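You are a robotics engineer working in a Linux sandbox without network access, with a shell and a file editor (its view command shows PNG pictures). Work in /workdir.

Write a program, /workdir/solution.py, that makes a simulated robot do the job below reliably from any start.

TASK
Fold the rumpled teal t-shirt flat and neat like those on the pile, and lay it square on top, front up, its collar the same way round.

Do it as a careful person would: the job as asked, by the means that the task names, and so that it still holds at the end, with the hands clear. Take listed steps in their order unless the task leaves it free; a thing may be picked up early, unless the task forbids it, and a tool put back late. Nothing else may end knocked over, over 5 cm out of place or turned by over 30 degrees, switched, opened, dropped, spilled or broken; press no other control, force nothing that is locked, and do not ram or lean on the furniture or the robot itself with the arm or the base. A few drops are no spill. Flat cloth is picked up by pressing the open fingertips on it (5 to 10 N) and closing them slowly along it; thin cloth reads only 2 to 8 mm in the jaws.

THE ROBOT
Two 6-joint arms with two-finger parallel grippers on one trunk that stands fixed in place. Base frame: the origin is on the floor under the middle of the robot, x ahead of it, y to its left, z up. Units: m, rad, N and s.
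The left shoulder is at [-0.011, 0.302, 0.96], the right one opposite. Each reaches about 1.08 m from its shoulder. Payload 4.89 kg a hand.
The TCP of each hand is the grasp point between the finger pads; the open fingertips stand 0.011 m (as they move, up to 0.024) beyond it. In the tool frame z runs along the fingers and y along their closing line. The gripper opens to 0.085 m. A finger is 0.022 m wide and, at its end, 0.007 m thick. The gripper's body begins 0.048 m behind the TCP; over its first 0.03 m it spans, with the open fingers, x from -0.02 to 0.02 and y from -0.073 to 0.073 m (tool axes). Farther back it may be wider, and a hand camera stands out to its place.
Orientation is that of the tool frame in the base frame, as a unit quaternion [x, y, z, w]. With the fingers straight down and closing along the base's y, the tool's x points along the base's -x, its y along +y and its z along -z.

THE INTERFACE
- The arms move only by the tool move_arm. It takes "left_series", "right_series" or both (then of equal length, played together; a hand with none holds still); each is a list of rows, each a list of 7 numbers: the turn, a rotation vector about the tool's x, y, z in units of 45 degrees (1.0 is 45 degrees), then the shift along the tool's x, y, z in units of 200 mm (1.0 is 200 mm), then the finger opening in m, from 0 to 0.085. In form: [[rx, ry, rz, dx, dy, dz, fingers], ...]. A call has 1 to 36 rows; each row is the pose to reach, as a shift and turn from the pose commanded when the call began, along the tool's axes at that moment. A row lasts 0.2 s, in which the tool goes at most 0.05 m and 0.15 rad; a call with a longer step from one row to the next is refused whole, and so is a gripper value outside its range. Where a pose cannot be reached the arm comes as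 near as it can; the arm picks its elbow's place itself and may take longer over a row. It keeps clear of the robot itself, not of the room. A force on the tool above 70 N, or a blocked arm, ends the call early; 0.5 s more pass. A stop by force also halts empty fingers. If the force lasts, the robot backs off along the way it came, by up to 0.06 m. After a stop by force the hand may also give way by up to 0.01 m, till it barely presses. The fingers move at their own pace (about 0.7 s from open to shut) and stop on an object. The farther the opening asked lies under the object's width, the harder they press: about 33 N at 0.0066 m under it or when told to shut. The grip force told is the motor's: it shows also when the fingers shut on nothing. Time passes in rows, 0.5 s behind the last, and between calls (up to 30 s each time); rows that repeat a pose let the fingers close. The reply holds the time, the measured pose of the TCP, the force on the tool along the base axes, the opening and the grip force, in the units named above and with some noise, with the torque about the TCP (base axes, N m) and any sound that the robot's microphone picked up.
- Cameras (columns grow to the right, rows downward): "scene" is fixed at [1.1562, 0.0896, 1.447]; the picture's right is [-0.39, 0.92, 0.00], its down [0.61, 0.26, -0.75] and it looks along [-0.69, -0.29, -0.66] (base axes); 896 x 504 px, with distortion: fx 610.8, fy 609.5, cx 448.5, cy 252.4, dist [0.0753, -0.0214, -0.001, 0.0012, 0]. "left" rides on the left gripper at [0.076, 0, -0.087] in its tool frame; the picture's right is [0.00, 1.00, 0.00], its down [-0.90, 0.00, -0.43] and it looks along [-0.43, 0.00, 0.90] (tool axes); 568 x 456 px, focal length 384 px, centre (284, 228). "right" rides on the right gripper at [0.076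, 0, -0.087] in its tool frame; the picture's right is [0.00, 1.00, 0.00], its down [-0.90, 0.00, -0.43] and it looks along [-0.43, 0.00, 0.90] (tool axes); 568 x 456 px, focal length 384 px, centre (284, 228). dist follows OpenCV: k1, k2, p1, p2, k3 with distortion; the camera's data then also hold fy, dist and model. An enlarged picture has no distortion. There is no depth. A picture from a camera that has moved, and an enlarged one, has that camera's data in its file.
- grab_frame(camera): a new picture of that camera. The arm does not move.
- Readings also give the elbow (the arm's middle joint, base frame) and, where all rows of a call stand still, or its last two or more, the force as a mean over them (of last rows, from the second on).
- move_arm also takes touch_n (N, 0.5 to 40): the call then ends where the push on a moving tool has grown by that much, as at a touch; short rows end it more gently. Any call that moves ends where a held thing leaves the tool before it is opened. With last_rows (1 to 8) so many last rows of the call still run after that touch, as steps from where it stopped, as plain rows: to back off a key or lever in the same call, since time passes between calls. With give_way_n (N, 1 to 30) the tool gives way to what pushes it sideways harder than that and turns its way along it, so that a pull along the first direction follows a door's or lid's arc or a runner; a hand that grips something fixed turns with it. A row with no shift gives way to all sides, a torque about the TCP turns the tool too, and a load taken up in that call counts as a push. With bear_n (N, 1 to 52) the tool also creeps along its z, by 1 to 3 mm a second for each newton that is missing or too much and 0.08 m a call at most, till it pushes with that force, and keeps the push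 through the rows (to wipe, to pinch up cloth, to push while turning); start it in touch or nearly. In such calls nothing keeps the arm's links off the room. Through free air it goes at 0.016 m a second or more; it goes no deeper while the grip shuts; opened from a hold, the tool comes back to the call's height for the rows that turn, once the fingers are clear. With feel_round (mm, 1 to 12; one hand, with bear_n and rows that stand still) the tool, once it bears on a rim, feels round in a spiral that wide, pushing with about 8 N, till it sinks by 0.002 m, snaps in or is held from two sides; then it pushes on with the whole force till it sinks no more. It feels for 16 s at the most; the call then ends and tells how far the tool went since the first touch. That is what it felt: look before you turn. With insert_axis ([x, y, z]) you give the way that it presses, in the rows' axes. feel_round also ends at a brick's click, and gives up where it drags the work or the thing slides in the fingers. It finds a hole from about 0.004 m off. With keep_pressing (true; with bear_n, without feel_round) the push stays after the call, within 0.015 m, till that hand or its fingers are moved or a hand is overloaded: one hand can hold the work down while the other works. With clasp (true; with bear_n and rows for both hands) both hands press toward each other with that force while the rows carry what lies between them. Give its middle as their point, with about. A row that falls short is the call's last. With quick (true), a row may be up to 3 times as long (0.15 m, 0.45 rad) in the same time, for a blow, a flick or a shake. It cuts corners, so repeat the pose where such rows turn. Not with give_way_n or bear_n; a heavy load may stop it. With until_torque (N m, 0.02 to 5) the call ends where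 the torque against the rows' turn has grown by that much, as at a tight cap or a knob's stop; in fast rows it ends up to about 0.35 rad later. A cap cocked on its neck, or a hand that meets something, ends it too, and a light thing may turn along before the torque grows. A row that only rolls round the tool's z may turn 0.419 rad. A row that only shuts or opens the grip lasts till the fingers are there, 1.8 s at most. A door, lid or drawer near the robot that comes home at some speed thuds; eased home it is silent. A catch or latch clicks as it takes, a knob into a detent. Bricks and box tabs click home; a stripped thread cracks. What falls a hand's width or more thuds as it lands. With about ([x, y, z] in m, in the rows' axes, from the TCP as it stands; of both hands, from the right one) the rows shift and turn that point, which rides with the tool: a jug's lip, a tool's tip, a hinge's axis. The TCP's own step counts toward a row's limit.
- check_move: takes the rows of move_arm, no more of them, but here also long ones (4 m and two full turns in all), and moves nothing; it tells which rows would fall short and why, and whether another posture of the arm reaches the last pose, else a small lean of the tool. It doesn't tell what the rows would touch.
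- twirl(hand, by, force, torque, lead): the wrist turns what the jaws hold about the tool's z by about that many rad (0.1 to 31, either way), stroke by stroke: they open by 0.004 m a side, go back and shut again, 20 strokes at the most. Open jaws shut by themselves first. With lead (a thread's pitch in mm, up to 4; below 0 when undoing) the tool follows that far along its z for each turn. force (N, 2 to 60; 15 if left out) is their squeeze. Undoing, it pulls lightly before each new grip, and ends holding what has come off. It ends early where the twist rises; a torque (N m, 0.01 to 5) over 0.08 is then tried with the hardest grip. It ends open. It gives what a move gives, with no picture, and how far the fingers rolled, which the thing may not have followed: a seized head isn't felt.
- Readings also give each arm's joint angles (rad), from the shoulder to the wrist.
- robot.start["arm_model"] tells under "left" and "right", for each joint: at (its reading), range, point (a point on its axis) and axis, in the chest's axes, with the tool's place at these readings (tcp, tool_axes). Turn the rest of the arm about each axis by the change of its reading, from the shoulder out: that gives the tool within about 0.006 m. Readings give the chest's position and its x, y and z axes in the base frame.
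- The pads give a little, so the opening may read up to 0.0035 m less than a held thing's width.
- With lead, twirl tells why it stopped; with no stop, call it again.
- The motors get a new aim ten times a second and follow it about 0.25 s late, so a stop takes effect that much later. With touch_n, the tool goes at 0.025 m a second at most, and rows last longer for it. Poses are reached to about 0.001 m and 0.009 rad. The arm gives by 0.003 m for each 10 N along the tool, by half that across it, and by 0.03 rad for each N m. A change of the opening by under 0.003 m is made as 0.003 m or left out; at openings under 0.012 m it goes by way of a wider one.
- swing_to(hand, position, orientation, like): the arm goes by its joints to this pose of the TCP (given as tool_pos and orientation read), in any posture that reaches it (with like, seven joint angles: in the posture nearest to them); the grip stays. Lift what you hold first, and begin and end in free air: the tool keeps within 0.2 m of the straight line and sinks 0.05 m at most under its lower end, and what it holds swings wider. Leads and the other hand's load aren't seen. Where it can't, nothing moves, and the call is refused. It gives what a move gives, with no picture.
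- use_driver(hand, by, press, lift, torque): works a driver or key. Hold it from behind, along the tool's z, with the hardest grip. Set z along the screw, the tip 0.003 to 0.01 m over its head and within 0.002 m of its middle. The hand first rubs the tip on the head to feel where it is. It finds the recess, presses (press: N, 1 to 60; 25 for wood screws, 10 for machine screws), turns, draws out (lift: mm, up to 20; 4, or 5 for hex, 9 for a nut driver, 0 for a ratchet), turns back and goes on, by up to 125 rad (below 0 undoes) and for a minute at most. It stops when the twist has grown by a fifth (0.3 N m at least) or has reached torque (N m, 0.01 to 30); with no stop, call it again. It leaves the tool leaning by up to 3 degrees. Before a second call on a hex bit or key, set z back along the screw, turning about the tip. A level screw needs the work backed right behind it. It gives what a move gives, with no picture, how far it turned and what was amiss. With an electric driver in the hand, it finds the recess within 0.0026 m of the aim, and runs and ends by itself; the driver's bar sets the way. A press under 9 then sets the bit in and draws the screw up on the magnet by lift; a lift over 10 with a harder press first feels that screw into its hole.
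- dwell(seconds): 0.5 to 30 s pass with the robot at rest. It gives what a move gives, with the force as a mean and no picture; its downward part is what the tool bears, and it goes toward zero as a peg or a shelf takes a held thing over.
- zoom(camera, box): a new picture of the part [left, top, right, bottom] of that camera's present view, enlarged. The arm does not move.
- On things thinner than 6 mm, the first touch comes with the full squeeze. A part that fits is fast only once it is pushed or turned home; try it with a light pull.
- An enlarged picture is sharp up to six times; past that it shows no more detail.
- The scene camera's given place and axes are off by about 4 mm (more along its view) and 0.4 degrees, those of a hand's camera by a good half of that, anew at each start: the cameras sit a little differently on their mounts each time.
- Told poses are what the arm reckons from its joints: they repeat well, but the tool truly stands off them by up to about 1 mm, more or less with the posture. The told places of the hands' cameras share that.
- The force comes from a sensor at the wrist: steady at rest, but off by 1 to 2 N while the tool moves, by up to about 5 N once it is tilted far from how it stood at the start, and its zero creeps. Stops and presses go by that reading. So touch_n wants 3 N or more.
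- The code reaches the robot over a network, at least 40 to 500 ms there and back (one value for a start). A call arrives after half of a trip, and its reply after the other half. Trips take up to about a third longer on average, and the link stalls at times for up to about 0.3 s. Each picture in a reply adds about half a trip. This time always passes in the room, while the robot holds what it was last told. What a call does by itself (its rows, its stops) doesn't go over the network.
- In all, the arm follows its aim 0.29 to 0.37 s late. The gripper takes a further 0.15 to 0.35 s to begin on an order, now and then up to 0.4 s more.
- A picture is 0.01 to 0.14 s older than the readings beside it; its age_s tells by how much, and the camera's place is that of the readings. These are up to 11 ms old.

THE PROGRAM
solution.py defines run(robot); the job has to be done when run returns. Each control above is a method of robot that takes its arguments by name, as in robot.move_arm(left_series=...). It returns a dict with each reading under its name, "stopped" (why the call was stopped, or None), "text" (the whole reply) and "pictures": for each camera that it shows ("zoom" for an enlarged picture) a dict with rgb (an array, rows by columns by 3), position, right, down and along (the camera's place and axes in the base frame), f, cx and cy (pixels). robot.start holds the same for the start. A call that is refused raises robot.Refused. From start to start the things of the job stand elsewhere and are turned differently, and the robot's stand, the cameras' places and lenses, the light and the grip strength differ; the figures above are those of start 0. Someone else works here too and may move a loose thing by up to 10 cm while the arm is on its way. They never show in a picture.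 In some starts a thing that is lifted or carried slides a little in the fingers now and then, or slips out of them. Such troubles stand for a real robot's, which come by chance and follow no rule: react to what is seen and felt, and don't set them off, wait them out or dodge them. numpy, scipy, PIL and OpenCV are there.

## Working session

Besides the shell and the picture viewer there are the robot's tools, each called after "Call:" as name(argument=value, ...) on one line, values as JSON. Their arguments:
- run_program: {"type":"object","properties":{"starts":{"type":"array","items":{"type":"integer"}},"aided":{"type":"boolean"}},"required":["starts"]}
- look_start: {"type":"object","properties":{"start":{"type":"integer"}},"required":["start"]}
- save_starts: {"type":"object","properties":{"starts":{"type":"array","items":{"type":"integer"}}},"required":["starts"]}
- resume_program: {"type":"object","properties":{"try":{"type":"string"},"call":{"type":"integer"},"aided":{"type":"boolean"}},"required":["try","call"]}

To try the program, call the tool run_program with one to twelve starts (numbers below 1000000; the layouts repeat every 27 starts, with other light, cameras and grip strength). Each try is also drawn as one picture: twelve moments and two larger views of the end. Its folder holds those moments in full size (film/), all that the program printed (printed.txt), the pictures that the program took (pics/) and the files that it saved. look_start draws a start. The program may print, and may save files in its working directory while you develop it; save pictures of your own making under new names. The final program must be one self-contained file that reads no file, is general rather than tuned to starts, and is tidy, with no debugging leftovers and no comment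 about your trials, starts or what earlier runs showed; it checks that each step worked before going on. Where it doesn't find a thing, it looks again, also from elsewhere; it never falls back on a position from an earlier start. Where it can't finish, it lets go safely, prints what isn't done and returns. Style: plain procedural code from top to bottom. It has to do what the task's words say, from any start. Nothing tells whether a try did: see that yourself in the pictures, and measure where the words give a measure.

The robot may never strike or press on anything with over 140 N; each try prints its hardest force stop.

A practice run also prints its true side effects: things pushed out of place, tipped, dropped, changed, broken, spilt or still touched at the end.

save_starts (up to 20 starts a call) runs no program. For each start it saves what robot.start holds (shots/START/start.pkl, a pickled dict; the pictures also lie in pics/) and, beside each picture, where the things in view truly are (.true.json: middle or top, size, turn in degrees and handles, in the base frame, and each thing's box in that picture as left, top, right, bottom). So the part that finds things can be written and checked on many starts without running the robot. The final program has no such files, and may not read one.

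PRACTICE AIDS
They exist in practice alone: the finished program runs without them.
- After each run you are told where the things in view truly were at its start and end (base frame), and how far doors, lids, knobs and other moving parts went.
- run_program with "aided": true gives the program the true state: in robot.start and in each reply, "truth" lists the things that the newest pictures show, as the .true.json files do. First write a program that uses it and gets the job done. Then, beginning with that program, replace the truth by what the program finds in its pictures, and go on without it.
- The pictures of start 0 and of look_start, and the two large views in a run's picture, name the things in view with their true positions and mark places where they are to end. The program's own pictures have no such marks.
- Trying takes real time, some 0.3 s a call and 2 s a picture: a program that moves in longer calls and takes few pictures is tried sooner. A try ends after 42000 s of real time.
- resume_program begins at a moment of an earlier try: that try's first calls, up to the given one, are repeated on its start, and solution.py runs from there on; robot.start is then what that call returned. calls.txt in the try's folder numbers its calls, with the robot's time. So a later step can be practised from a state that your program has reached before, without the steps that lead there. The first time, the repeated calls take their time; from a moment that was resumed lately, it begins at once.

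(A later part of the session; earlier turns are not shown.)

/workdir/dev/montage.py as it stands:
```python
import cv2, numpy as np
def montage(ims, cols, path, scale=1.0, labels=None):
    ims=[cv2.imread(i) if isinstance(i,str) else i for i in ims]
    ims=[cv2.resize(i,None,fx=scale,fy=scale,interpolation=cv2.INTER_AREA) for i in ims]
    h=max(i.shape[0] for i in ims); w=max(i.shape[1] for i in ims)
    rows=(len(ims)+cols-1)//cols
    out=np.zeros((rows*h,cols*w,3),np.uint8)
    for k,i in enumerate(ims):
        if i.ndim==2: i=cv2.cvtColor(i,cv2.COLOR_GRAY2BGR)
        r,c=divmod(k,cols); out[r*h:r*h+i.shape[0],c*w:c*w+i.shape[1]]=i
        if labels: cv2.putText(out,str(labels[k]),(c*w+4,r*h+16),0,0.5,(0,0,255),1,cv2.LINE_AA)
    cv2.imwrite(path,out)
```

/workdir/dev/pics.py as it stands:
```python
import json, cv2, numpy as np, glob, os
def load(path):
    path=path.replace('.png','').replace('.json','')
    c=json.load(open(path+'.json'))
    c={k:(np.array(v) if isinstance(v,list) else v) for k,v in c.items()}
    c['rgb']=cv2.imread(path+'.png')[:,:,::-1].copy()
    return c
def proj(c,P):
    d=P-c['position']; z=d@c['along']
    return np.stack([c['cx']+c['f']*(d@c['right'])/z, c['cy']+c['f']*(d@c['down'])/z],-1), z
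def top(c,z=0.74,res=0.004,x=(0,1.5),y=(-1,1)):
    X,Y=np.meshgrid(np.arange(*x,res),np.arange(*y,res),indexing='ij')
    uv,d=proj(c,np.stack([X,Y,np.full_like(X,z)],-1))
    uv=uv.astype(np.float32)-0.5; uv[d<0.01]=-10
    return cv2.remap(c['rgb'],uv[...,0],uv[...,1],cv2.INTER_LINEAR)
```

```bash
cd /workdir && cat src/30_sight.py src/40_shapes.py
```

```text
# ---------------------------------------------------------------- sight

CELL = 0.002
MAP_X, MAP_Y = np.arange(0.05, 1.45, CELL), np.arange(-0.9, 0.9, CELL)


def cell_xy(cells):
    return np.asarray(cells) * CELL + [MAP_X[0], MAP_Y[0]]


def xy_cell(xy):
    cells = np.rint((np.asarray(xy) - [MAP_X[0], MAP_Y[0]]) / CELL).astype(int)
    return tuple(np.moveaxis(np.clip(cells, 0, [len(MAP_X) - 1, len(MAP_Y) - 1]), -1, 0))


def disc(radius):
    size = 2 * round(radius / CELL) + 1
    return cv2.getStructuringElement(cv2.MORPH_ELLIPSE, (size, size))


def shoot(robot, hand):
    reply = robot.grab_frame(camera=hand)
    if hand == 'right': log_truth(reply, hand)  #dev
    return reply['pictures'][hand]


def develop(shot, hand):
    """Add to a hand camera's picture what is teal in it and what the open fingers leave in sight."""
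    rgb = cv2.GaussianBlur(shot['rgb'].astype(np.float32), (0, 0), 0.8)
    excess = rgb[..., 1] - rgb[..., 0]
    teal = (excess > 0.19 * (rgb[..., 1] + rgb[..., 0])) & (excess > 8)
    rows, columns = np.indices(teal.shape)
    clear = (rows < shot['cy'] + 0.1 * shot['f']) | (abs(columns - shot['cx']) < 0.31 * shot['f'])
    centre = np.array([shot['cx'], shot['cy']]) - 0.5 + SQUINT[hand]
    frame = np.array([shot['right'], shot['down'], shot['along']])
    lens = np.array([[shot['f'], 0, centre[0]], [0, shot['f'], centre[1]], [0, 0, 1]])
    return {'rgb': rgb, 'teal': teal & clear, 'clear': clear, 'eye': np.array(shot['position']), 'matrix': lens @ frame}


def on_level(view, layer, z):
    """A layer of a view, drawn on the map as if all of it lay at height z."""
    warp = view['matrix'] @ np.column_stack([[CELL, 0, 0], [0, CELL, 0], [MAP_X[0], MAP_Y[0], z] - view['eye']])[:, [1, 0, 2]]
    return cv2.warpPerspective(view[layer].astype(np.float32), warp, (len(MAP_Y), len(MAP_X)),
                               flags=cv2.INTER_LINEAR | cv2.WARP_INVERSE_MAP)


def patches(views, z, left_end=1.0):
    """The teal patches on the map, largest first, with the holes that a print makes and the outline that is cut from view."""
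    teal = sum((on_level(view, 'teal', z) > 0.45).astype(np.uint8) for view in views)
    seen = sum((on_level(view, 'clear', z) > 0.55).astype(np.uint8) for view in views)
    mask = cv2.morphologyEx(((teal > 0) & (teal >= seen) & (MAP_Y < left_end)).astype(np.uint8), cv2.MORPH_OPEN, disc(0.002))
    unseen = cv2.dilate((seen == 0).astype(np.uint8), disc(0.004))
    found = []
    for contour in cv2.findContours(mask, cv2.RETR_EXTERNAL, cv2.CHAIN_APPROX_NONE)[0]:
        area = cv2.contourArea(contour) * CELL ** 2
        if area > 0.008:
            cells = cv2.drawContours(np.zeros_like(mask), [contour], 0, 1, -1)
            rim = contour[:, 0, ::-1]
            found.append({'cells': cells, 'area': area, 'outline': cell_xy(rim), 'middle': middle_of(cells),
                          'print': cv2.morphologyEx(cells & ~mask, cv2.MORPH_OPEN, disc(0.006)),
                          'cut': unseen[tuple(rim.T)].sum() * CELL})
    return sorted(found, key=lambda patch: -patch['area'])


def middle_of(cells):
    moments = cv2.moments(cells, True)
    return cell_xy([moments['m01'] / moments['m00'], moments['m10'] / moments['m00']])


def squint_between(one, other, z):
    """A camera's pointing error in pixels, from two views straight down from one spot, half a turn apart."""
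    both = (on_level(one, 'clear', z) > 0.9) & (on_level(other, 'clear', z) > 0.9)
    first, second = (cv2.GaussianBlur(on_level(view, 'teal', z), (0, 0), 2) for view in (one, other))
    rim = np.argwhere((cv2.erode(both.astype(np.uint8), np.ones((31, 31))) > 0) & (abs(first - 0.5) < 0.45))[::3]
    if len(rim) < 100:
        return None
    shift = np.zeros(2)
    for grid in square_grid(12, 2), square_grid(1.5, 0.25):
        there = ndimage.map_coordinates(second, (rim + (shift + grid)[:, None]).T, order=1)
        misfit = abs(there.T - first[tuple(rim.T)]).mean(1)
        shift = shift + grid[np.argmin(misfit)]
    if misfit.min() > 0.08:
        return None
    below = [0, 0, z - other['eye'][2]]
    seen, meant = other['matrix'] @ (below + np.r_[shift * CELL / 2, 0]), other['matrix'] @ below
    return seen[:2] / seen[2] - meant[:2] / meant[2]


def first_seam(colour, start, direction):
    """Going from a row of a colour map, the first row where the colour changes all along it."""
    change = np.ma.masked_invalid(colour[4:] - colour[:-4])
    seam = np.pad(abs(np.ma.median(change, 1)).max(1).filled(0) * (change[..., 0].count(1) > 8), 2)[start::direction]
    first = np.argmax(seam > min(0.06, 0.8 * seam.max()))
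    return start + direction * (first + np.argmax(seam[first:first + 4]))


def table_bounds(view, inside):
    """Where the table's plain top ends, going out from a point on it: the near edge, the back and the right side."""
    view['bare'] = view['clear'] & (cv2.dilate(view['teal'].astype(np.uint8), np.ones((25, 25))) == 0)
    colour = np.log(on_level(view, 'rgb', ROOM['top']) + 10)
    colour[on_level(view, 'bare', ROOM['top']) < 0.99] = np.nan
    row, column = xy_cell(inside)
    near, far = (first_seam(colour[:, column - 40:column + 200:4], row, direction) for direction in (-1, 1))
    side = first_seam(colour[near + 10:far - 10:4].swapaxes(0, 1), column, -1)
    return {'edge': MAP_X[near], 'back': MAP_X[far], 'wall': MAP_Y[side]}


# ---------------------------------------------------------------- shapes

# Half the outline of the spread shirt: (toward the hem, to the side) from the middle between the collar's tips.
COLLAR_TIP, SHOULDER, SLEEVE_TIP, HEM_CORNER = np.array([[0, 0.074], [0.062, 0.208], [0.162, 0.36], [0.67, 0.24]])
NECK = np.array([[0.023, 0], [0.021, 0.025], [0.014, 0.052], COLLAR_TIP, [0.021, 0.096], [0.036, 0.14]])
MIRROR = np.array([1, -1])
ALL_ROUND = np.arange(-np.pi, np.pi, 0.08)


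def dots(*lines, spacing=0.008):
    """Evenly spaced points along polylines."""
    return np.vstack([np.linspace(a, b, int(norm(np.subtract(b, a)) / spacing) + 1, endpoint=False)
                      for line in lines for a, b in zip(line, line[1:])])


def place(frame, points):
    """Points of a frame (origin, angle) in the base frame."""
    origin, angle = frame
    return origin + np.asarray(points) @ heading(np.array([angle, angle + QUARTER]))


def local(frame, points):
    origin, angle = frame
    return (points - origin) @ heading(np.array([angle, angle + QUARTER])).T


def fit(patch, pattern, angles, near=None, anchor=COLLAR_TIP):
    """The frame in which a part of the shirt's outline, with anchor on it, best matches a patch's, and the mean distance left."""
    rim = np.ones_like(patch['cells'])
    rim[xy_cell(patch['outline'])] = 0
    distance = np.minimum(cv2.distanceTransform(rim, cv2.DIST_L2, 5) * CELL, 0.02)
    tips = patch['outline'][::2]
    if near is not None:
        tips = tips[np.argsort(norm(tips - near, axis=1))[:24]]

    def best_at(angle, tips):
        origins = tips - place((0, angle), anchor)
        misfits = distance[xy_cell(origins[:, None] + place((0, angle), pattern))].mean(1)
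        return (origins[np.argmin(misfits)], angle), misfits.min()

    rough = sorted((best_at(angle, tips) for angle in angles), key=lambda trial: trial[1])[:5]
    return min((best_at(frame[1] + turn, place(frame, anchor) + square_grid(0.008, 0.002))
                for frame, _ in rough for turn in np.linspace(-0.05, 0.05, 9)), key=lambda trial: trial[1])


def covers(patch, points):
    return patch['cells'][xy_cell(points)] > 0


def edge_point(patch, start, angle, reach=0.3):
    """The last point of a patch on a ray."""
    ray = start + np.arange(0, reach, CELL / 2)[:, None] * heading(angle)
    return ray[np.flatnonzero(np.r_[True, covers(patch, ray[1:])])[-1]]


def farthest(patch, angle, near=None, radius=0.08):
    """The point of the outline, or of its part round near, that lies farthest in a direction."""
    points = patch['outline']
    if near is not None:
        apart = norm(points - near, axis=1)
        points = points[apart <= max(radius, apart.min())]
    return points[np.argmax(points @ heading(angle))]


def inward(patch, tip, depth):
    """The point that lies this deep in the cloth behind a tip of its outline."""
    around = tip + dots(*[[(0, 0), 0.04 * heading(angle)] for angle in np.arange(0, 6.28, 0.1)])
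    return tip + depth * heading(bearing((around - tip)[covers(patch, around)].sum(0)))


def loose_ends(patch):
    """The narrow parts that stick out of a heap, largest first, each as its tip, its direction and its length."""
    body = cv2.morphologyEx(patch['cells'], cv2.MORPH_OPEN, disc(0.032))
    away = cv2.distanceTransform(1 - body, cv2.DIST_L2, 5) * patch['cells'] * CELL
    count, labels = cv2.connectedComponents((away > 0.003).astype(np.uint8))
    ends = []
    for label in np.argsort(-np.bincount(labels.ravel())[1:])[:4] + 1:
        cells = np.argwhere(labels == label)
        far = away[tuple(cells.T)]
        if len(cells) * CELL ** 2 > 1.5e-4:
            tip = cell_xy(cells[far > far.max() - 0.004].mean(0))
            ends.append((tip, bearing(tip - inward(patch, tip, 1)), far.max()))
    return ends


def oblong(patch, angle):
    """The rectangle round a patch, turned nearest to angle: its frame, its length and width, and how full it is."""
    turned = np.radians(cv2.minAreaRect(patch['outline'].astype(np.float32))[2])
    angle += wrap(turned - angle, QUARTER)
    points = local((0, angle), patch['outline'])
    size = np.ptp(points, axis=0) + CELL
    return (place((0, angle), (points.min(0) + points.max(0)) / 2), angle), size, patch['area'] / size.prod()


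def edge_line(patch, frame, stations, side):
    """A frame along the straight line that best follows a patch's edge on one side (+1 or -1) of a frame's first axis."""
    points = local(frame, np.array([edge_point(patch, place(frame, (u, 0)), frame[1] + side * QUARTER) for u in stations]))
    slope, offset = np.polyfit(*points.T, 1)
    return place(frame, (0, offset)), frame[1] + np.arctan(slope)


def shows_print(patch):
    return patch['print'].sum() * CELL ** 2 > 0.001


def collars(patch):
    """Each collar that shows in the outline with a shoulder beside it: its frame and that shoulder's side (+1 or -1)."""
    pattern = dots(NECK[:4] * MIRROR, NECK, [NECK[-1], SHOULDER])
    found = []
    for side in 1, -1:
        collar, misfit = fit(patch, pattern * [1, side], ALL_ROUND)
        log('   collar', side, collar[0], round(collar[1], 2), round(misfit, 4))  #dev
        if misfit < 0.0035 and covers(patch, place(collar, [(0.1, 0), (0.25, 0.1 * side)])).all():
            found.append((collar, side))
    return found


def seam_end(patch, collar, side):
    """The hem corner on one side of a collar, or None if it lies too close to it, as when it is rolled under or twisted."""
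    corner = farthest(patch, collar[1] + side * np.pi / 4, place(collar, HEM_CORNER * [1, side]), 0.16)
    offset = local(collar, corner) * [1, side]
    log('   side', side, round(norm(offset - COLLAR_TIP), 3), offset)  #dev
    return corner if 0.669 < norm(offset - COLLAR_TIP) < 0.74 and abs(offset[1] - HEM_CORNER[1]) < 0.1 else None


def hem_corner(patch):
    """The square corner of a spread hem that points to the robot and to the left, or None."""
    pattern = dots([(0.38, 0.245), HEM_CORNER, (0.67, -0.05)], spacing=0.015)
    body, misfit = fit(patch, pattern, QUARTER + np.arange(-0.4, 0.41, 0.05), farthest(patch, 1.5 * QUARTER), HEM_CORNER)
    log('   hem', round(body[1], 2), round(misfit, 4))  #dev
    return farthest(patch, body[1] + np.pi / 4, place(body, HEM_CORNER)) if misfit < 0.0038 and patch['area'] > 0.18 else None


def near_half(patch):
    """The frames of body and collar if the shirt lies collar to the right with its near half spread out, else None."""
    pattern = dots(NECK, [NECK[-1], SHOULDER], [(0.33, 0.247), HEM_CORNER, (0.67, -0.08)], spacing=0.015)
    body, misfit = fit(patch, pattern, QUARTER + np.arange(-0.36, 0.37, 0.04))
    collar, collar_misfit = fit(patch, dots(NECK[:3] * MIRROR, NECK, [NECK[-1], (0.047, 0.172)]),
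                                body[1] + np.arange(-0.2, 0.21, 0.05), place(body, COLLAR_TIP))
    filled = covers(patch, place(body, square_grid(1, 0.2) * [0.27, 0.14] + [0.36, 0.06])).mean()
    if misfit < 0.0125: log('   near half', round(body[1], 2), round(misfit, 4), round(collar_misfit, 4), round(filled, 2))  #dev
    spread = misfit < 0.0105 and collar_misfit < 0.005 and filled > 0.96
    return (body, collar) if spread and seam_end(patch, (collar[0], body[1]), 1) is not None else None
```

```bash
cd /workdir && cat src/50_room.py; head -c 14000 src/60_steps.py
```

```text
# ---------------------------------------------------------------- table and pile

def glance(robot, aims):
    """Take the open hands to aims and return what their cameras show."""
    GRIP.update(dict.fromkeys(aims, WIDE))
    low = [hand for hand in aims if fingertip(hand)[2] < ROOM['top'] + 0.1]
    carry(robot, *([raise_hands(aims, 0.13)] if low else []), aims, pace=FAST, settle=1)
    return {hand: shoot(robot, hand) for hand in aims}


def looks_folded(patch):
    size, filled = oblong(patch, 0)[1:]
    return shows_print(patch) and filled > 0.8 and size.min() > 0.18


def find_things(robot):
    """Rough patches of the pile and of the rumpled shirt, and the pictures in which they were found."""
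    for x, left_y, right_y in (0.4, 0.42, -0.22), (0.55, 0.25, -0.15), (0.3, 0.6, -0.3):
        shots = glance(robot, {'left': viewpoint([x, left_y, ROOM['top'] + 0.72], 0.2),
                               'right': viewpoint([x, right_y, ROOM['top'] + 0.72], 0.2)})
        piles = [patch for patch in patches([develop(shots['left'], 'left')], ROOM['top']) if looks_folded(patch)]
        heaps = [patch for patch in patches([develop(shots['right'], 'right')], ROOM['top'])
                 if piles and norm(patch['middle'] - piles[0]['middle']) > 0.25]
        if heaps:
            return piles[0], heaps[0], shots
    raise Trouble('the shirt and the pile were not both found')


def print_height(views):
    """The level at which two views agree on where the pile's print is."""
    rays = []
    for view in views:
        marks = [patch for patch in patches([view], ROOM['top']) if shows_print(patch)]
        if not marks:
            raise Trouble('the pile was lost from sight')
        rays.append(above(middle_of(max(marks, key=lambda patch: patch['print'].sum())['print']), 0) - view['eye'])
    reach = np.linalg.lstsq(np.column_stack([rays[0], -rays[1]]), views[1]['eye'] - views[0]['eye'], rcond=None)[0]
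    if norm(views[0]['eye'] + reach[0] * rays[0] - views[1]['eye'] - reach[1] * rays[1]) > 0.012:
        raise Trouble('the pile moved while it was measured')
    return views[0]['eye'][2] + reach[0] * rays[0][2]


def feel_height(robot, spot, start):
    """The level at which the shut left fingers meet something at a spot, creeping down from the level start."""
    GRIP['left'] = 0.0
    carry(robot, *[{'left': (np.r_[spot, start + rise], 0)} for rise in (0.08, 0.015, 0)], pace=FAST, settle=1)
    if not play(robot, plan([{'left': (np.r_[spot, start - 0.08], 0)}]), 0.0025, touch_n=3.5):
        raise Trouble('nothing was felt under the hand')
    level = fingertip('left')[2] - 0.002
    carry(robot, {'left': (np.r_[spot, level + 0.1], 0)}, pace=FAST)
    return level


def measure_room(robot):
    """True the hand cameras, measure the heights of pile and table and find the table's edges."""
    SQUINT.update(dict.fromkeys(SIDE, np.zeros(2)))
    ROOM.update(top=READ['chest position'][2] - 0.2, wall=-0.6, back=MAP_X[-1])
    pile, heap, first = find_things(robot)
    x, y = pile['middle']
    eyes = {'left': above([np.clip(x - 0.18, 0.52, 0.62), y - 0.13], 0.6), 'right': above([np.clip(x - 0.18, 0.52, 0.62), -0.2], 0.6)}
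    turned = [glance(robot, {hand: viewpoint(eye, 0, yaw) for hand, eye in eyes.items()}) for yaw in (QUARTER, -QUARTER)]
    for hand in SIDE:
        squint = squint_between(*[develop(shots[hand], hand) for shots in turned], ROOM['top'])
        if squint is not None and norm(squint) < 7:
            SQUINT[hand] = squint
    seen_top = print_height([develop(shots['left'], 'left') for shots in (first, turned[1])])
    log('squint', SQUINT, 'pile top', seen_top)  #dev

    nearer = np.clip(x - 0.15, 0.38, 0.54)
    overview = glance(robot, {'left': (above([x, y], 0.25), 0),
                              'right': viewpoint(above([nearer, -0.27], 0.7), np.arctan2(x + 0.12 - nearer, 0.7))})['right']
    ROOM['top'] = seen_top - 0.12
    pile_top = feel_height(robot, [x, y], seen_top + 0.027)
    bare = [max(x - 0.05, 0.5), (pile['outline'][:, 1].min() + heap['outline'][:, 1].max()) / 2]
    ROOM['top'] = feel_height(robot, bare, pile_top - 0.015)
    ROOM.update(table_bounds(develop(overview, 'right'), heap['middle']))
    PILE.update(height=pile_top - ROOM['top'], middle=pile['middle'], side=pile['outline'][:, 1].min())
    log('room', {k: round(v, 3) for k, v in ROOM.items()}, round(PILE['height'], 4))  #dev


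def look_at_shirt(robot, height=0.004):
    """The shirt's patch as both hand cameras see it from above, taking its rim to be this high."""
    x = min(ROOM['edge'] + 0.14, 0.56)
    pitch = np.arctan2(ROOM['edge'] + 0.33 - x, 0.68)
    views, found = [], []
    for aside in 0, 0.08, -0.08:
        shots = glance(robot, {hand: viewpoint(above([x, ROOM['wall'] + 0.49 + 0.218 * side + aside], 0.68), pitch)
                               for hand, side in SIDE.items()})
        views += [develop(shot, hand) for hand, shot in shots.items()]
        for patch in patches(views, ROOM['top'] + height):
            if patch['outline'][:, 1].max() > PILE['side'] + 0.1 and patch['outline'][:, 1].min() > PILE['side'] - 0.13:
                PILE['side'] = patch['outline'][:, 1].min()
        found = [patch for patch in patches(views, ROOM['top'] + height, PILE['side'] - 0.005) if patch['area'] > 0.02]
        if found and found[0]['cut'] < 0.01:
            break
    if not found:
        raise Trouble('the shirt is not on the table')
    log('look', round(found[0]['area'], 3), 'cut', round(found[0]['cut'], 2), len(views), 'print', round(found[0]['print'].sum() * 0.04))  #dev
    save_map(views, found[0])  #dev
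    return found[0]


def look_at_pile(robot, height):
    """The patch of the pile and what lies on it, as the left camera sees it, taking its rim to be this high."""
    middle = PILE['middle']
    for rise in 0.58, 0.6, 0.68:
        x = np.clip(middle[0] - 0.03, 0.42, 1.22 - rise)
        shot = glance(robot, {'left': viewpoint(above([x, middle[1]], rise), np.arctan2(middle[0] + 0.02 - x, rise))})['left']
        found = [patch for patch in patches([develop(shot, 'left')], ROOM['top'] + height) if patch['area'] > 0.04]
        if found:
            patch = min(found, key=lambda patch: norm(patch['middle'] - middle))
            middle = patch['middle']
            if patch['cut'] < 0.02:
                save_map([develop(shot, 'left')], patch, height)  #dev
                return patch
    raise Trouble('the pile is not in full view')


def measure_pile(robot):
    patch = look_at_pile(robot, PILE['height'] - 0.004)
    collar = fit(patch, dots(NECK[:5] * MIRROR, NECK[:5]), ALL_ROUND)[0]
    (middle, facing), size, _ = oblong(patch, bearing(collar[0] - patch['middle']))
    if not looks_folded(patch):
        raise Trouble('something covers the pile')
    PILE.update(middle=middle, facing=facing, size=size, side=patch['outline'][:, 1].min(), print=middle_of(patch['print']))
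    log('pile', middle, round(facing, 3), size)  #dev


def survey(robot):
    for tries_left in 2, 1, 0:
        try:
            measure_room(robot)
            return measure_pile(robot)
        except Trouble as trouble:
            log('TROUBLE', trouble)  #dev
            if not tries_left:
                raise
            print('Looking again:', trouble)


def push_pile(robot, distance):
    """Slide the pile to the left (or, below 0, to the right) with the open left fingers low on its side."""
    way = np.sign(distance)
    facing = PILE.setdefault('home', (PILE['middle'], PILE['facing']))[1]
    onward = heading(facing + way * QUARTER)

    def at(advance, height):
        spot = PILE['middle'] + (advance - PILE['size'][1] / 2 - 0.008) * onward
        return {'left': (above(spot, height), facing - way * QUARTER, 0.3 * onward)}

    GRIP['left'] = WIDE
    carry(robot, at(-0.05, 0.12), at(-0.04, 0.02), at(-0.035, 0), pace=FAST)
    carry(robot, at(-0.01, 0), at(0.005, 0), at(abs(distance) - 0.01, 0), at(abs(distance), 0), at(abs(distance), 0),
          at(abs(distance) - 0.04, 0), at(abs(distance) - 0.06, 0.11))
    PILE['middle'] = PILE['middle'] + abs(distance) * onward
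    PILE['side'] += distance


def return_pile(robot):
    """If the pile has been slid aside, slide it back until it is seen in its place."""
    if 'home' not in PILE:
        return
    for _ in range(3):
        push_pile(robot, -local(PILE['home'], PILE['middle'])[1])
        patch = look_at_pile(robot, PILE['height'])
        (middle, facing), _, _ = oblong(patch, PILE['facing'])
        PILE.update(middle=middle, facing=facing, side=patch['outline'][:, 1].min())
        log('   back', middle - PILE['home'][0], round(facing - PILE['home'][1], 3))  #dev
        if abs(local(PILE['home'], middle)[1]) < 0.025:
            del PILE['home']
            return
    del PILE['home']
    raise Trouble('the pile did not slide back to its place')

# ---------------------------------------------------------------- spreading the shirt

def line_hold(left, right):
    """Pinch spots for two points that are to be held apart: the fingers close across the line between them."""
    angle = bearing(left - right)
    return {'left': (left, angle - np.pi), 'right': (right, angle)}


def abreast(x, y, span, height):
    return {hand: (above([x, y + side * span / 2], height), -side * QUARTER) for hand, side in SIDE.items()}


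def lane():
    """The y round which the shirt is laid: clear of the wall and the pile, and in reach of both hands."""
    return min(max(ROOM['wall'] + 0.46, -0.16), PILE['side'] - 0.39)


def far_line(drop):
    """The x up to which cloth that hangs this low is drawn onto the table."""
    return min(max(ROOM['edge'], 0.25) + drop + 0.04, ROOM['back'] - 0.075, 1.055)


def hang(robot, y, span, drop):
    """Lift the held cloth until it hangs free, at the place from which it is drawn out."""
    x = max(far_line(drop) - drop - 0.08, 0.24)
    here = (fingertip('left') + fingertip('right')) / 2
    apart = norm(fingertip('left') - fingertip('right'))
    carry(robot, raise_hands(SIDE, 0.025), raise_hands(SIDE, 0.09),
          abreast(0.6 * here[0] + 0.4 * x, (here[1] + y) / 2, min(span, (apart + span) / 2), 0.65 * drop),
          abreast(x + 0.03, y, span, drop), abreast(x, y, span, drop + 0.03), pace=BRISK, settle=1)
    check_hold(SIDE)


def lay_out(robot, y, span, drop):
    """Draw the hanging cloth out over the table, away from the robot, and let it go."""
    start, end = fingertip('left')[0], far_line(drop)
    low = 0.014 + 0.08 * max(end - 0.92, 0)
    carry(robot, abreast(start + 0.02, y, span, drop - 0.06), abreast(end - 0.25, y, span, 0.21),
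          abreast(end - 0.06, y, span, 0.05), abreast(end, y, span, low))
    set_fingers(robot, SIDE, 0.035)


def tension():
    return (READ['right_force'][1] - READ['left_force'][1]) / 2


def stretch_out(robot):
    """Lift the shirt by the two ends that are held, draw them apart until it is taut and lay it out."""
    span = 0.42
    hang(robot, lane(), span, 0.56)
    x = fingertip('left')[0]
    for wider in 0.51, 0.6, 0.66, 0.69, 0.71:
        if tension() > 2.5:
            break
        span = wider
        carry(robot, abreast(x, lane(), span, 0.55))
    log('   span', span, tension())  #dev
    lay_out(robot, lane(), span - 0.02 * (tension() > 4), 0.48)


def open_heap(robot, heap):
    """Take the heap by the largest end that sticks out toward the robot and by the next one to it."""
    for _ in range(3):
        eye = above([max(heap['outline'][:, 0].min() - 0.06, 0.3), heap['middle'][1]], 0.4)
        view = develop(glance(robot, {'right': viewpoint(eye, 0.35)})['right'], 'right')
        found = patches([view], ROOM['top'] + 0.008, PILE['side'] - 0.02)
        if not found:
            raise Trouble('the shirt has moved')
        moved = abs(found[0]['outline'][:, 0].min() - heap['outline'][:, 0].min()) + abs(found[0]['middle'][1] - heap['middle'][1])
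        heap = found[0]
        if moved < 0.06:
            break
    save_map([view], heap)  #dev
    ends = [end for end in loose_ends(heap) if end[0][0] < heap['outline'][:, 0].min() + 0.12]
    others = [end for end in ends if abs(end[0][1] - ends[0][0][1]) > 0.07]
    if not others:
        return False
    pair = sorted([ends[0], min(others, key=lambda end: norm(end[0] - ends[0][0]))], key=lambda end: -end[0][1])
    pinch(robot, heap, {hand: (tip - min(0.36 * length, 0.014) * heading(angle), wrap(angle, np.pi) - SIDE[hand] * QUARTER)
                        for hand, (tip, angle, length) in zip(SIDE, pair)})
    stretch_out(robot)
    return True


def take_near(robot, cloth, hand, tip):
    """Pinch the cloth with one hand, as near to a point of its outline as that hand gets."""
    park(robot, OTHER[hand])
    for depth in 0.015, 0.04, 0.08, 0.14, 0.2:
        spot = inward(cloth, tip, depth) if depth < 0.05 else tip + depth * heading(bearing(cloth['middle'] - tip))
        for yaw in -SIDE[hand] * QUARTER, 0, SIDE[hand] * QUARTER:
            if covers(cloth, spot) and spot[0] > ROOM['edge'] + 0.03 and pinch_aims({hand: (spot, yaw)})[1] < 0.005:
                return pinch(robot, cloth, {hand: (spot, yaw)})
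    raise Trouble('the shirt lies out of reach')


def take_tail(robot, hand, height):
    """Hang the shirt from the other hand, trail it aside down to this height, and pinch the corner that hung lowest."""
    holder, side = OTHER[hand], SIDE[hand]
    x = max(ROOM['edge'] + 0.15, 0.52)
    first, last = (PILE['side'] - 0.17, ROOM['wall'] + 0.14) if hand == 'left' else (PILE['side'] - 0.62, PILE['side'] - 0.03)

    def at(x, y, rise):
        return {holder: (above([x, y], rise), side * QUARTER)}

    park(robot, hand)
    carry(robot, raise_hands([holder], 0.03), raise_hands([holder], 0.2), at(0.48, first - 0.2 * side, 0.6), at(0.45, first - 0.1 * side, 0.86),
          pace=BRISK, settle=4)
    carry(robot, at(x, first, 0.7), at(x, first - 0.2 * side, height + 0.06), at(x, last, height), pace=BRISK)
    check_hold([holder])
    view = develop(glance(robot, {hand: viewpoint(above([x - 0.08, last + 0.4 * side], 0.58), 0.32)})[hand], hand)
    found = patches([view], ROOM['top'] + 0.004, PILE['side'] - 0.01)
    if not found:
        raise Trouble('the end of the shirt was not seen')
    save_map([view], found[0])  #dev
    tip = farthest(found[0], side * QUARTER)
    pinch(robot, found[0], {hand: (inward(found[0], tip, 0.016), -side * QUARTER)})


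def open_by_corners(robot, shirt):
    """Get a hem corner into the left hand and the sleeve across from it into the right, and lay the shirt out by them."""
    shoulders = [place(collar, NECK[-1] * [1, side]) for collar, side in collars(shirt)]
    corner = hem_corner(shirt)
    if corner is not None and not shoulders:
        take_near(robot, shirt, 'left', corner)
    else:
        take_near(robot, shirt, 'right', min(shoulders, key=sum, default=farthest(shirt, -2.8)))
        take_tail(robot, 'left', 0.36)
        set_fingers(robot, ['right'], WIDE)
    take_tail(robot, 'right', 0.55)
    stretch_out(robot)


def open_by_side(robot, shirt):
    """Lift the shirt by the shoulder and hem corner of one side, if both show, and lay it flat with its collar to the right."""
    for collar, side in collars(shirt):
        shoulder = edge_point(shirt, place(collar, (0.13, 0.17 * side)), collar[1] + side * 2.68, 0.14)
        corner = seam_end(shirt, collar, side)
        if np.sin(collar[1]) > 0 and corner is not None and norm(local(collar, shoulder) - SHOULDER * [1, side]) < 0.05:
            pinch(robot, shirt, line_hold(inward(shirt, corner, 0.018), inward(shirt, shoulder, 0.016)))
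            hang(robot, lane() + 0.03, 0.588, 0.56)
            lay_out(robot, lane() + 0.03, 0.588, 0.56)
            return True
    return False


# ---------------------------------------------------------------- folding

def strip_width():
    """How wide the shirt is folded: under the pile's width, since its side folds fill out when it is carried."""
    return PILE['size'][1] - 0.036


def lay_by_line(robot, shirt, hem, shoulder, angle):
    """Lift the shirt by both ends of a fold line and lay it out again with that fold along its far side."""
    pinch(robot, shirt, line_hold(hem - 0.02 * heading(angle), shoulder + 0.018 * heading(angle)), opening=0.05, least=0.0027)
    span = norm(fingertip('left') - fingertip('right')) + max(0.636 - norm(hem - shoulder), 0) + 0.006
    hang(robot, lane() + 0.018, span, 0.5)
    lay_out(robot, lane() + 0.018, span, 0.5)


def turn_over(robot, shirt):
    """Lift the spread shirt along its near fold line and lay it face down; that side falls onto its back."""
    flat = near_half(shirt)
    if not flat or not shows_print(shirt) or abs(local(flat[1], middle_of(shirt['print']))[1]) > 0.05:
        return False
    body, collar = flat
    half = strip_width() / 2
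    side = max(local(body, edge_point(shirt, place(body, (u, 0)), body[1] + QUARTER))[1] for u in (0.54, 0.58, 0.62))
    hem = edge_point(shirt, place(body, (0.5, side - HEM_CORNER[1] + half - 0.005)), body[1])
    shoulder = edge_point(shirt, place(collar, (0.15, half + 0.012)), collar[1] + np.pi)
    lay_by_line(robot, shirt, hem, shoulder, body[1])
    return True


def swing_over(robot, line, height, lead_in=(), stroke=0.0):
    """Carry the held points in an arc over a line (a frame) and let go. A stroke onward lays the pinched tips flat."""
    start = lead_in[-1] if lead_in else stance()
    spots = {hand: local(line, aim[0][:2]) for hand, aim in start.items()}

    def at(turn, beyond=0.0):
        return {hand: (above(place(line, (u, v * np.cos(turn) - np.sign(v) * beyond)),
                             0.005 + 0.75 * abs(v) * np.sin(turn) + height * min(turn, 1)),) for hand, (u, v) in spots.items()}

    carry(robot, *lead_in, *[at(turn) for turn in np.linspace(0, np.pi, 8)[1:]])
    set_fingers(robot, SIDE, 0.035)
    if stroke:
        play(robot, plan([at(np.pi, stroke)]))


def fold_near_side(robot, shirt):
    """Fold the near side and its sleeve onto the back, having drawn the shirt close enough for the next fold."""
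    flat = near_half(shirt)
    if not flat or shows_print(shirt):
        return False
    body, collar = flat
    far = edge_line(shirt, body, np.linspace(0.07, 0.6, 12), -1)
    half = local(far, collar[0])[1] - 0.005
    bulge = -local(far, shirt['outline'])[:, 1].min()
    log('   far edge', round(far[1], 3), 'half', round(half, 3), 'bulge', round(bulge, 3))  #dev
    if abs(half - strip_width() / 2) > 0.022 or abs(far[1] - body[1] - 0.015) > 0.09 or bulge > 0.025:
        return False
    width = strip_width() + 0.031 + np.clip(half - strip_width() / 2, -0.003, 0.003)
    line = place(far, (0, width)), far[1] - 0.04
    corner = farthest(shirt, body[1] + np.pi / 4, place(body, HEM_CORNER))
    on_table = {**shirt, 'outline': shirt['outline'][shirt['outline'][:, 0] > ROOM['edge'] + 0.02]}
    sleeve = farthest(on_table, body[1] + QUARTER + 0.4, place(collar, SLEEVE_TIP), 0.12)
    pinch(robot, shirt, {'left': (inward(shirt, corner, 0.018), -QUARTER), 'right': (inward(shirt, sleeve, 0.018), QUARTER)})
    pull = max(place(line, (0.33, 0))[0] - max(min(0.61, ROOM['back'] - 0.395), ROOM['edge'] + 0.04), 0)
    lead_in = []
    if pull > 0.02:
        lead_in = [{hand: (above(fingertip(hand) - [way, 0, 0], 0.02),) for hand in SIDE} for way in (0.01, pull + 0.003)]
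        line = line[0] - [pull, 0], line[1]
    swing_over(robot, line, 0.014, lead_in, stroke=0.025)
    return True


def reopen(robot, shirt):
    """Lift a badly folded strip by its far fold, so that the near side falls open again."""
    (middle, angle), size, _ = oblong(shirt, QUARTER)
    if abs(size[0] - HEM_CORNER[0]) > 0.07 or shows_print(shirt):
        return False
    far = edge_line(shirt, (middle, angle), np.linspace(-0.27, 0.27, 12), -1)
    hem, shoulder = (edge_point(shirt, place(far, (0, 0.018)), far[1] + turn, 0.4) for turn in (0, np.pi))
    lay_by_line(robot, shirt, hem, shoulder, far[1])
    return True


def fold_in_half(robot, shirt):
    """Fold the hem end of the strip up toward the collar."""
    (middle, angle), size, filled = oblong(shirt, QUARTER)
    stations = np.linspace(-0.27, 0.27, 12)
    near, far = (edge_line(shirt, (middle, angle), stations, side) for side in (1, -1))
    width = norm(near[0] - far[0])
    log('   strip', middle, round(angle, 3), size, round(filled, 2), 'width', round(width, 3), 'taper', round(near[1] - far[1], 3))  #dev
    if abs(size[0] - HEM_CORNER[0]) > 0.05 or abs(width - strip_width() - 0.005) > 0.022 or size[1] > width + 0.05:
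        return False
    axis = (near[0] + far[0]) / 2, (near[1] + far[1]) / 2
    spots = {}
    for hand, side in SIDE.items():
        rim = edge_point(shirt, place(axis, (size[0] / 2 - 0.05, 0)), axis[1] + side * QUARTER)
        hem = edge_point(shirt, place((rim, axis[1]), (-0.05, -0.02 * side)), axis[1])
        spots[hand] = hem - 0.016 * heading(axis[1]), axis[1] - QUARTER
    pinch(robot, shirt, spots, least=0.003)
    collar_end = local(axis, shirt['outline'])[:, 0].min()
    swing_over(robot, (place(axis, (collar_end + PILE['size'][0] + 0.025, 0)), axis[1] - QUARTER), 0.022, stroke=0.04)
    return True


# ---------------------------------------------------------------- stacking

def across(spot, height, angle, half, tilt=0.0):
    """Both hands, turned by angle, at half to either side of a spot: the right one lies toward angle."""
    return {hand: (above(spot - side * half * heading(angle), height), angle, tilt * heading(angle + QUARTER)) for hand, side in SIDE.items()}


def way_onto_pile(middle, half):
    """Waypoints that set the hanging packet's collar down at the pile's far edge and lay the rest toward the near one."""
    length = PILE['size'][0]
    way = [(length + 0.012, length + 0.045, 0), (length + 0.015, length - 0.02, 0), (0.52 * length, 0.57 * length, 0.2),
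           (0.065, 0.08, 0.4), (0.022, 0.022, 0.5), (-0.015, 0.028, 0.5)]
    return [across(middle + (along - length / 2) * heading(PILE['facing']), PILE['height'] + height, PILE['facing'] - QUARTER, half, tilt)
            for along, height, tilt in way]


def shift_needed(half, most):
    """How far to the right the pile had best be for both hands to lay the packet on it without strain."""
    shifts, costs = np.arange(0, max(most, 0) + 0.01, 0.04), []
    for shift in shifts:
        now, worst = stance(), 0
        for waypoint in way_onto_pile(PILE['middle'] + (shift - 0.04) * heading(PILE['facing'] - QUARTER), half):
            now, fault = choose_leans(waypoint, now)
            worst = max(worst, fault)
        backward = max(-0.2 - lean @ heading(PILE['facing']) for _, _, lean in now.values())
        costs.append(30 * worst + 2 * max(backward, 0) + shift)
    return shifts[np.argmin(costs)]


def stack(robot, shirt):
    """Lift the packet 
```

```bash
cd /workdir && tail -c +14001 src/60_steps.py
```

```text
by the corners of its fold and lay it on the pile; that turns it front up."""
    (middle, angle), size, filled = oblong(shirt, QUARTER)
    log('   packet', middle, round(angle, 3), size, round(filled, 2))  #dev
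    if abs(size - [PILE['size'][0], strip_width() + 0.02]).max() > 0.035 or filled < 0.76:
        return False
    corners = {}
    for hand, side in SIDE.items():
        rim = edge_point(shirt, place((middle, angle), (size[0] / 2 - 0.035, 0)), angle + side * QUARTER)
        corners[hand] = edge_point(shirt, place((rim, angle), (-0.05, -0.018 * side)), angle) - 0.012 * heading(angle)
    half, fold = norm(corners['left'] - corners['right']) / 2 + 0.001, (corners['left'] + corners['right']) / 2
    measure_pile(robot)
    shift = shift_needed(half, PILE['side'] - shirt['outline'][:, 1].max() - 0.075)
    log('   shift', shift)  #dev
    if shift > 0:
        push_pile(robot, -shift - 0.01)
        measure_pile(robot)
    pinch(robot, shirt, {hand: (spot, angle - QUARTER) for hand, spot in corners.items()}, opening=0.05, least=0.003)
    way = way_onto_pile(PILE['middle'] + 0.004 * heading(PILE['facing'] - QUARTER), half)
    high = size[0] + PILE['height'] + 0.05
    lift = [across(fold - back * heading(angle), height, angle - QUARTER, half) for back, height in ((0.012, 0.08), (0.12, 0.26), (0.17, 0.38))]
    start, end = fold - 0.17 * heading(angle), (way[0]['left'][0] + way[0]['right'][0])[:2] / 2
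    turn = [across(start + k * (end - start), high, angle - QUARTER + k * (PILE['facing'] - angle), half) for k in (0.2, 0.4, 0.6, 0.8)]
    carry(robot, *lift, *turn, way[0], settle=2)
    check_hold(SIDE)
    carry(robot, *way[1:-1])
    set_fingers(robot, SIDE, 0.035)
    upright = {hand: norm(lean - way[-1][hand][2]) for hand, (_, _, lean) in stance().items()}
    carry(robot, *[{hand: (tip + 0.022 * upright[hand] * UP, yaw, lean) for hand, (tip, yaw, lean) in aims.items()} for aims in way[-2:]])
    carry(robot, raise_hands(SIDE, 0.16), {'left': (above(fingertip('left'), 0.3), 0), 'right': (above([0.5, -0.2], 0.35), 0)}, pace=FAST)
    return True


def overhang(patch, side):
    """How far a patch stands out over one side of the pile at the most, and where along it."""
    along, aside = local((PILE['middle'], PILE['facing']), patch['outline']).T
    out = side * aside - PILE['size'][1] / 2
    return out.max(), along[out > out.max() - 0.004].mean()


def tuck_in(robot, side, along):
    """Nudge what stands out over one side of the pile back in, with the fingers just over the pile."""
    def at(out, rise):
        spot = place((PILE['middle'], PILE['facing']), (along, side * (PILE['size'][1] / 2 + out)))
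        return {'left': (above(spot, PILE['height'] + rise), PILE['facing'] + side * QUARTER, 0.3 * heading(PILE['facing'] - side * QUARTER))}

    GRIP['left'] = 0.045
    carry(robot, at(0.06, 0.1), at(0.06, 0.01), pace=FAST)
    carry(robot, at(0.052, -0.01), at(0.024, -0.006), at(0.018, 0.007), at(0.01, 0.007), at(-0.012, 0.007), at(-0.012, 0.007),
          at(0.01, 0.009), at(0.03, 0.02), at(0.04, 0.09))


def square_up(robot):
    """Tuck in the sides of the stacked shirt. Returns what is still wrong with it, or None."""
    for rounds_left in range(3, -1, -1):
        patch = look_at_pile(robot, PILE['height'] + 0.01)
        log('   stacked', *oblong(patch, PILE['facing'])[1:], profile(patch))  #dev
        if rounds_left == 3: dev_final(robot); park(robot, 'right')  #dev
        bulges = [(side, overhang(patch, side)[1]) for side in (1, -1) if overhang(patch, side)[0] > 0.008]
        if not bulges or not rounds_left:
            break
        for side, along in bulges:
            tuck_in(robot, side, along)
    points = local((PILE['middle'], PILE['facing']), patch['outline'])
    if shows_print(patch): log('   print off', middle_of(patch['print']) - PILE['print'])  #dev
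    if not shows_print(patch) or norm(middle_of(patch['print']) - PILE['print']) > 0.035:
        return 'the shirt does not lie like those under it'
    if (abs(points) - PILE['size'] / 2).max() > 0.027 or (np.ptp(points, axis=0) - PILE['size']).max() > 0.032:
        return 'the shirt stands out over the pile'
    return None


def take_off(robot):
    """Lift the shirt off the pile and set it down on the table."""
    patch = look_at_pile(robot, PILE['height'] + 0.01)
    pinch(robot, patch, {'left': (PILE['middle'], 0)}, opening=0.05, level=PILE['height'] + 0.006)
    carry(robot, raise_hands(['left'], 0.3), {'left': (above([min(PILE['middle'][0], 0.7), PILE['middle'][1]], 0.65), 0)})
    check_hold(['left'])
    let_go(robot)


# ---------------------------------------------------------------- the job

def let_go(robot):
    """Lower whatever is still held onto the table, open the hands and take them clear."""
    held = [hand for hand in SIDE if holding(hand)]
    height = max([fingertip(hand)[2] - ROOM['top'] for hand in held], default=0)
    if height > 0.14:
        x, y = max(ROOM['edge'] + 0.2, 0.52), (ROOM['wall'] + PILE['side']) / 2
        play(robot, plan([raise_hands(SIDE, 0.2), abreast(x - 0.05, y, 0.3, min(height + 0.05, 0.6)), abreast(x + 0.08, y, 0.3, 0.3),
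                          abreast(x + 0.12, y, 0.3, 0.09)]), BRISK)
    set_fingers(robot, SIDE, 0.05)
    for _ in range(3):
        if not play(robot, plan([raise_hands(SIDE, 0.25)]), BRISK):
            return
        for hand, (tip, yaw, lean) in stance().items():
            play(robot, [{hand: (tip + np.r_[0.05 * heading(bearing(tip - fingertip(OTHER[hand]))), 0.03], yaw, lean)}])


def fold_and_stack(robot, untouched):
    """Look at the shirt and do the step that it is ready for, over and over, until it has been laid on the pile."""
    folds = flips = mishaps = 0
    for _ in range(DEV_ROUNDS):
        dev_checkpoint(folds, untouched)  #dev
        try:
            return_pile(robot)
            shirt = look_at_shirt(robot, (0.004, 0.005, 0.008, 0.011)[folds])
            if mishaps >= 2:
                folds = flips = 0
                open_by_corners(robot, shirt)
            elif folds >= 3 and stack(robot, shirt):
                return
            elif folds >= 2 and fold_in_half(robot, shirt):
                folds = 3
            elif folds >= 1 and fold_near_side(robot, shirt):
                folds = 2
            elif turn_over(robot, shirt) or folds >= 2 and reopen(robot, shirt):
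                folds = 1
            elif flips < 4 and open_by_side(robot, shirt):
                folds, flips = 0, flips + 1
            elif not (untouched and open_heap(robot, shirt)):
                folds = flips = 0
                open_by_corners(robot, shirt)
            mishaps, untouched = 0, False
        except (Trouble, robot.Refused) as trouble:
            log('TROUBLE', trouble)  #dev
            print('Trying again:', trouble)
            mishaps += 1
            if mishaps > 5:
                raise
            let_go(robot)
    raise Trouble('the shirt would not lie flat and folded')


def run(robot):
    READ.update(robot.start)
    AIMED.update({hand: pose(hand) for hand in SIDE})
    GRIP.update(dict.fromkeys(SIDE, WIDE))
    PILE.clear()
    try:
        survey(robot)
        for first in True, False:
            fold_and_stack(robot, first and DEV_HEAP)
            fault = square_up(robot)
            return_pile(robot)
            log('FAULT', fault)  #dev
            if not fault or not first:
                break
            take_off(robot)
    except (Trouble, robot.Refused) as trouble:
        fault = f'the shirt is not folded on the pile: {trouble}'
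    try:
        let_go(robot)
        return_pile(robot)
        dev_final(robot)  #dev
        for hand in SIDE:
            park(robot, hand)
    except (Trouble, robot.Refused) as trouble:
        print('Not tidied up:', trouble)
    log('END', fault)  #dev
    print(f'Not done: {fault}.' if fault else 'The shirt lies folded on the pile.')
```

```bash
cd /workdir && ls dev && cat dev/mapset.py dev/env.py dev/build.sh && ls runs/039_start61 | head -50 && cat dev/devlog.py 2>/dev/null | head -120; ls src
```

```text
all.py
base.py
build.sh
devlog.py
e.py
ed.py
env.py
exp.py
fake.py
fin.py
final.sh
grid.py
grips.py
last.py
lg
maps.py
mapset.py
mk.sh
montage.py
pics.py
run_survey.py
show.py
sum
t1.py
t2.py
t3.py
t4.py
t5.py
tails.py
x.py
xb
xbag.py
xhead.py
xlib.py
exec(open('/workdir/dev/env.py').read())
def patch_of(f):
    a=cv2.imread(f)[...,::-1].astype(np.float32)
    red=(a[...,0]>a[...,1]+25)&(a[...,0]>a[...,2]+25)&(a[...,1]<130)
    ex=a[...,1]-a[...,0]; teal=((ex>0.19*(a[...,1]+a[...,0]))&(ex>8))
    m=np.zeros((len(MAP_X),len(MAP_Y)),np.uint8); t=cv2.morphologyEx((teal|red).astype(np.uint8),cv2.MORPH_CLOSE,disc(0.004)); m[100:100+t.shape[0],140:140+t.shape[1]]=t
    cs=[c for c in cv2.findContours(m,cv2.RETR_EXTERNAL,cv2.CHAIN_APPROX_NONE)[0] if c[:,0,0].min()<480 and cv2.contourArea(c)>5000]
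    if not cs: return None
    c=max(cs,key=cv2.contourArea); cells=cv2.drawContours(np.zeros_like(m),[c],0,1,-1)
    return {'cells':cells,'area':cv2.contourArea(c)*CELL**2,'outline':cell_xy(c[:,0,::-1]),'middle':middle_of(cells),'print':cv2.morphologyEx(cells&~m,cv2.MORPH_OPEN,disc(0.006)),'cut':0}
import sys,glob; sys.path.insert(0,'/workdir/dev')
for f in sorted(glob.glob('/workdir/src/*.py'))+['/workdir/dev/devlog.py']: exec(compile(open(f).read(),f,'exec'))
from pics import load
from montage import montage
log=print
READ['chest position']=[0,0,0.96]; SQUINT.update(left=np.zeros(2),right=np.zeros(2)); ROOM.update(wall=-0.70, edge=0.30, back=1.0, top=0.74)
def V(path): return develop(load(path),'left' if 'left' in path else 'right')
#!/bin/bash
cd /workdir; cat src/*.py dev/devlog.py > solution.py; [ -n "$1" ] && echo "$1" >> solution.py; python3 -m py_compile solution.py
calls.txt
ck_0029.0.pkl
ck_0056.0.pkl
ck_0124.0.pkl
ck_0172.7.pkl
ck_0242.4.pkl
ck_0310.3.pkl
ck_0384.6.pkl
ck_0463.1.pkl
ck_0537.1.pkl
ck_0614.0.pkl
ck_0683.8.pkl
ck_0756.0.pkl
ck_0830.5.pkl
ck_0897.1.pkl
ck_0961.0.pkl
ck_1032.7.pkl
film
film.png
log.txt
map01.jpg
map02.jpg
map03.jpg
map04.jpg
map05.jpg
map06.jpg
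map07.jpg
map08.jpg
map09.jpg
map10.jpg
map11.jpg
map12.jpg
map13.jpg
map14.jpg
map15.jpg
map16.jpg
map17.jpg
map18.jpg
map19.jpg
map20.jpg
map21.jpg
map22.jpg
map23.jpg
map24.jpg
map25.jpg
map26.jpg
map27.jpg
map28.jpg
map29.jpg
map30.jpg

import time, os, pickle
np.set_printoptions(precision=3, suppress=True, linewidth=200, legacy='1.25')
T0 = time.time()

def log(*a):
    with open('log.txt', 'a') as f:
        print('[%5.0f %6.1f]' % (time.time() - T0, READ.get('clock', 0)), *a, file=f)

def log_move(series, path, quick, options):
    r = READ
    log('move', len(next(iter(series.values()))), 'q' if quick else '', options or '', (r['stopped'] or '')[:300],
        *[f"{h[0]} {fingertip(h)} ln{lean_of(pose(h)[1]).round(2)} off{np.rint(1000*(r[h + '_tool_pos']-AIMED[h][0])).astype(int)}{1000*Rotation.from_matrix(AIMED[h][1].T@pose(h)[1]).magnitude():.0f} F{r[h + '_force']} w{r[h + '_gripper_width']} g{r[h + '_gripper_force']}" for h in path],
        [l[:150] for l in r['text'].split('\n') if not l.startswith(('left_', 'right_', 'chest', 'clock', 'left joints', 'right joints', 'stopped', 'stops so'))] or '')

TRUTH = {}
def log_truth(r, tag=''):
    for t in r.get('truth') or []:
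        if 'own_corners' in t:
            TRUTH.update(t)
            log('truth', tag, t['own_corners'], t['neck'], t['lies_open'], t['top_z'])

def variant(tag):
    os.makedirs('/tmp/variants', exist_ok=True)
    for k in range(100):
        try:
            os.mkdir(f'/tmp/variants/{tag}_{k}')
            log('variant', k, time.time())
            return k
        except FileExistsError:
            pass

DEV_ROUNDS, DEV_HEAP = 10, True
MAPS = []
def save_map(views, patch, height=0.004):
    z = ROOM['top'] + height
    w = [on_level(v, 'clear', z) for v in views]
    a = (sum(on_level(v, 'rgb', z) * k[..., None] for v, k in zip(views, w)) / (sum(w)[..., None] + 1e-6)).astype(np.uint8)[..., ::-1].copy()
    a[xy_cell(patch['outline'])] = (0, 0, 255)
    r0, c0 = xy_cell([ROOM['edge'] - 0.06, ROOM['wall'] - 0.02])
    MAPS.append((a, int(r0), int(c0))); write_map()

def write_map():
    a, r0, c0 = MAPS[-1]
    cv2.imwrite('map%02d.jpg' % len(MAPS), a[r0:r0 + 350, c0:c0 + 650])

_pinch = globals().get('pinch')
def pinch(robot, cloth, spots, *a, **k):
    if MAPS:
        for h, (xy, yaw) in spots.items():
            e = [tuple(int(c) for c in xy_cell(xy + s * 0.02 * heading(yaw + QUARTER)))[::-1] for s in (-1, 1)]
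            cv2.line(MAPS[-1][0], *e, (0, 255, 255) if h == 'left' else (255, 0, 255), 2)
        write_map()
    return _pinch(robot, cloth, spots, *a, **k)

def dev_checkpoint(stage, notes):
    log('=== stage', stage, notes)
    if stage >= DEV_UNTIL: raise DevStop()
    pickle.dump((stage, notes, ROOM, PILE, SQUINT, GRIP), open('ck_%06.1f.pkl' % READ['clock'], 'wb'))

def dev_resume(robot, stage, notes):
    if robot.start['clock'] > 1:
        stage, notes, *dicts = pickle.load(open('/tmp/resume.pkl', 'rb'))
        for d, e in zip((ROOM, PILE, SQUINT, GRIP), dicts): d.update(e)
    return stage, notes

def profile(patch):
    P = local((PILE['middle'], PILE['facing']), patch['outline'])
    return np.array([P[:, 0].min(), P[:, 0].max()]), np.rint(1000 * np.array([[f(P[abs(P[:, 0] - u) < 0.03, 1]) for u in np.arange(-0.14, 0.13, 0.05)] for f in (np.min, np.max)])).astype(int).tolist()

def dev_hang():
    if TRUTH:
        l, r = fingertip('left'), fingertip('right')
        P = local(((l + r)[:2] / 2, bearing(l - r) - QUARTER), np.array(TRUTH['own_corners'][:2] + [TRUTH['neck']])[:, :2])
        log('   hang truth H1 H2 neck y', P[:, 1], 'x', P[:, 0], 'drop', round(l[2] - TRUTH['neck'][2], 3), [lean_of(pose(h)[1]).round(2) for h in SIDE])

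def dev_final(robot):
    m = PILE['middle']
    glance(robot, {'right': (above([max(m[0] - 0.03, 0.42), m[1] - 0.42], 0.12), QUARTER, (0, 0.8))})

class DevStop(Exception): pass
DEV_UNTIL = 9
def dev_setup(k): pass
_run = run
def run(robot):
    dev_setup(variant('v'))
    try: _run(robot)
    except DevStop: pass
10_head.py
20_arms.py
30_sight.py
40_shapes.py
50_room.py
60_steps.py
```

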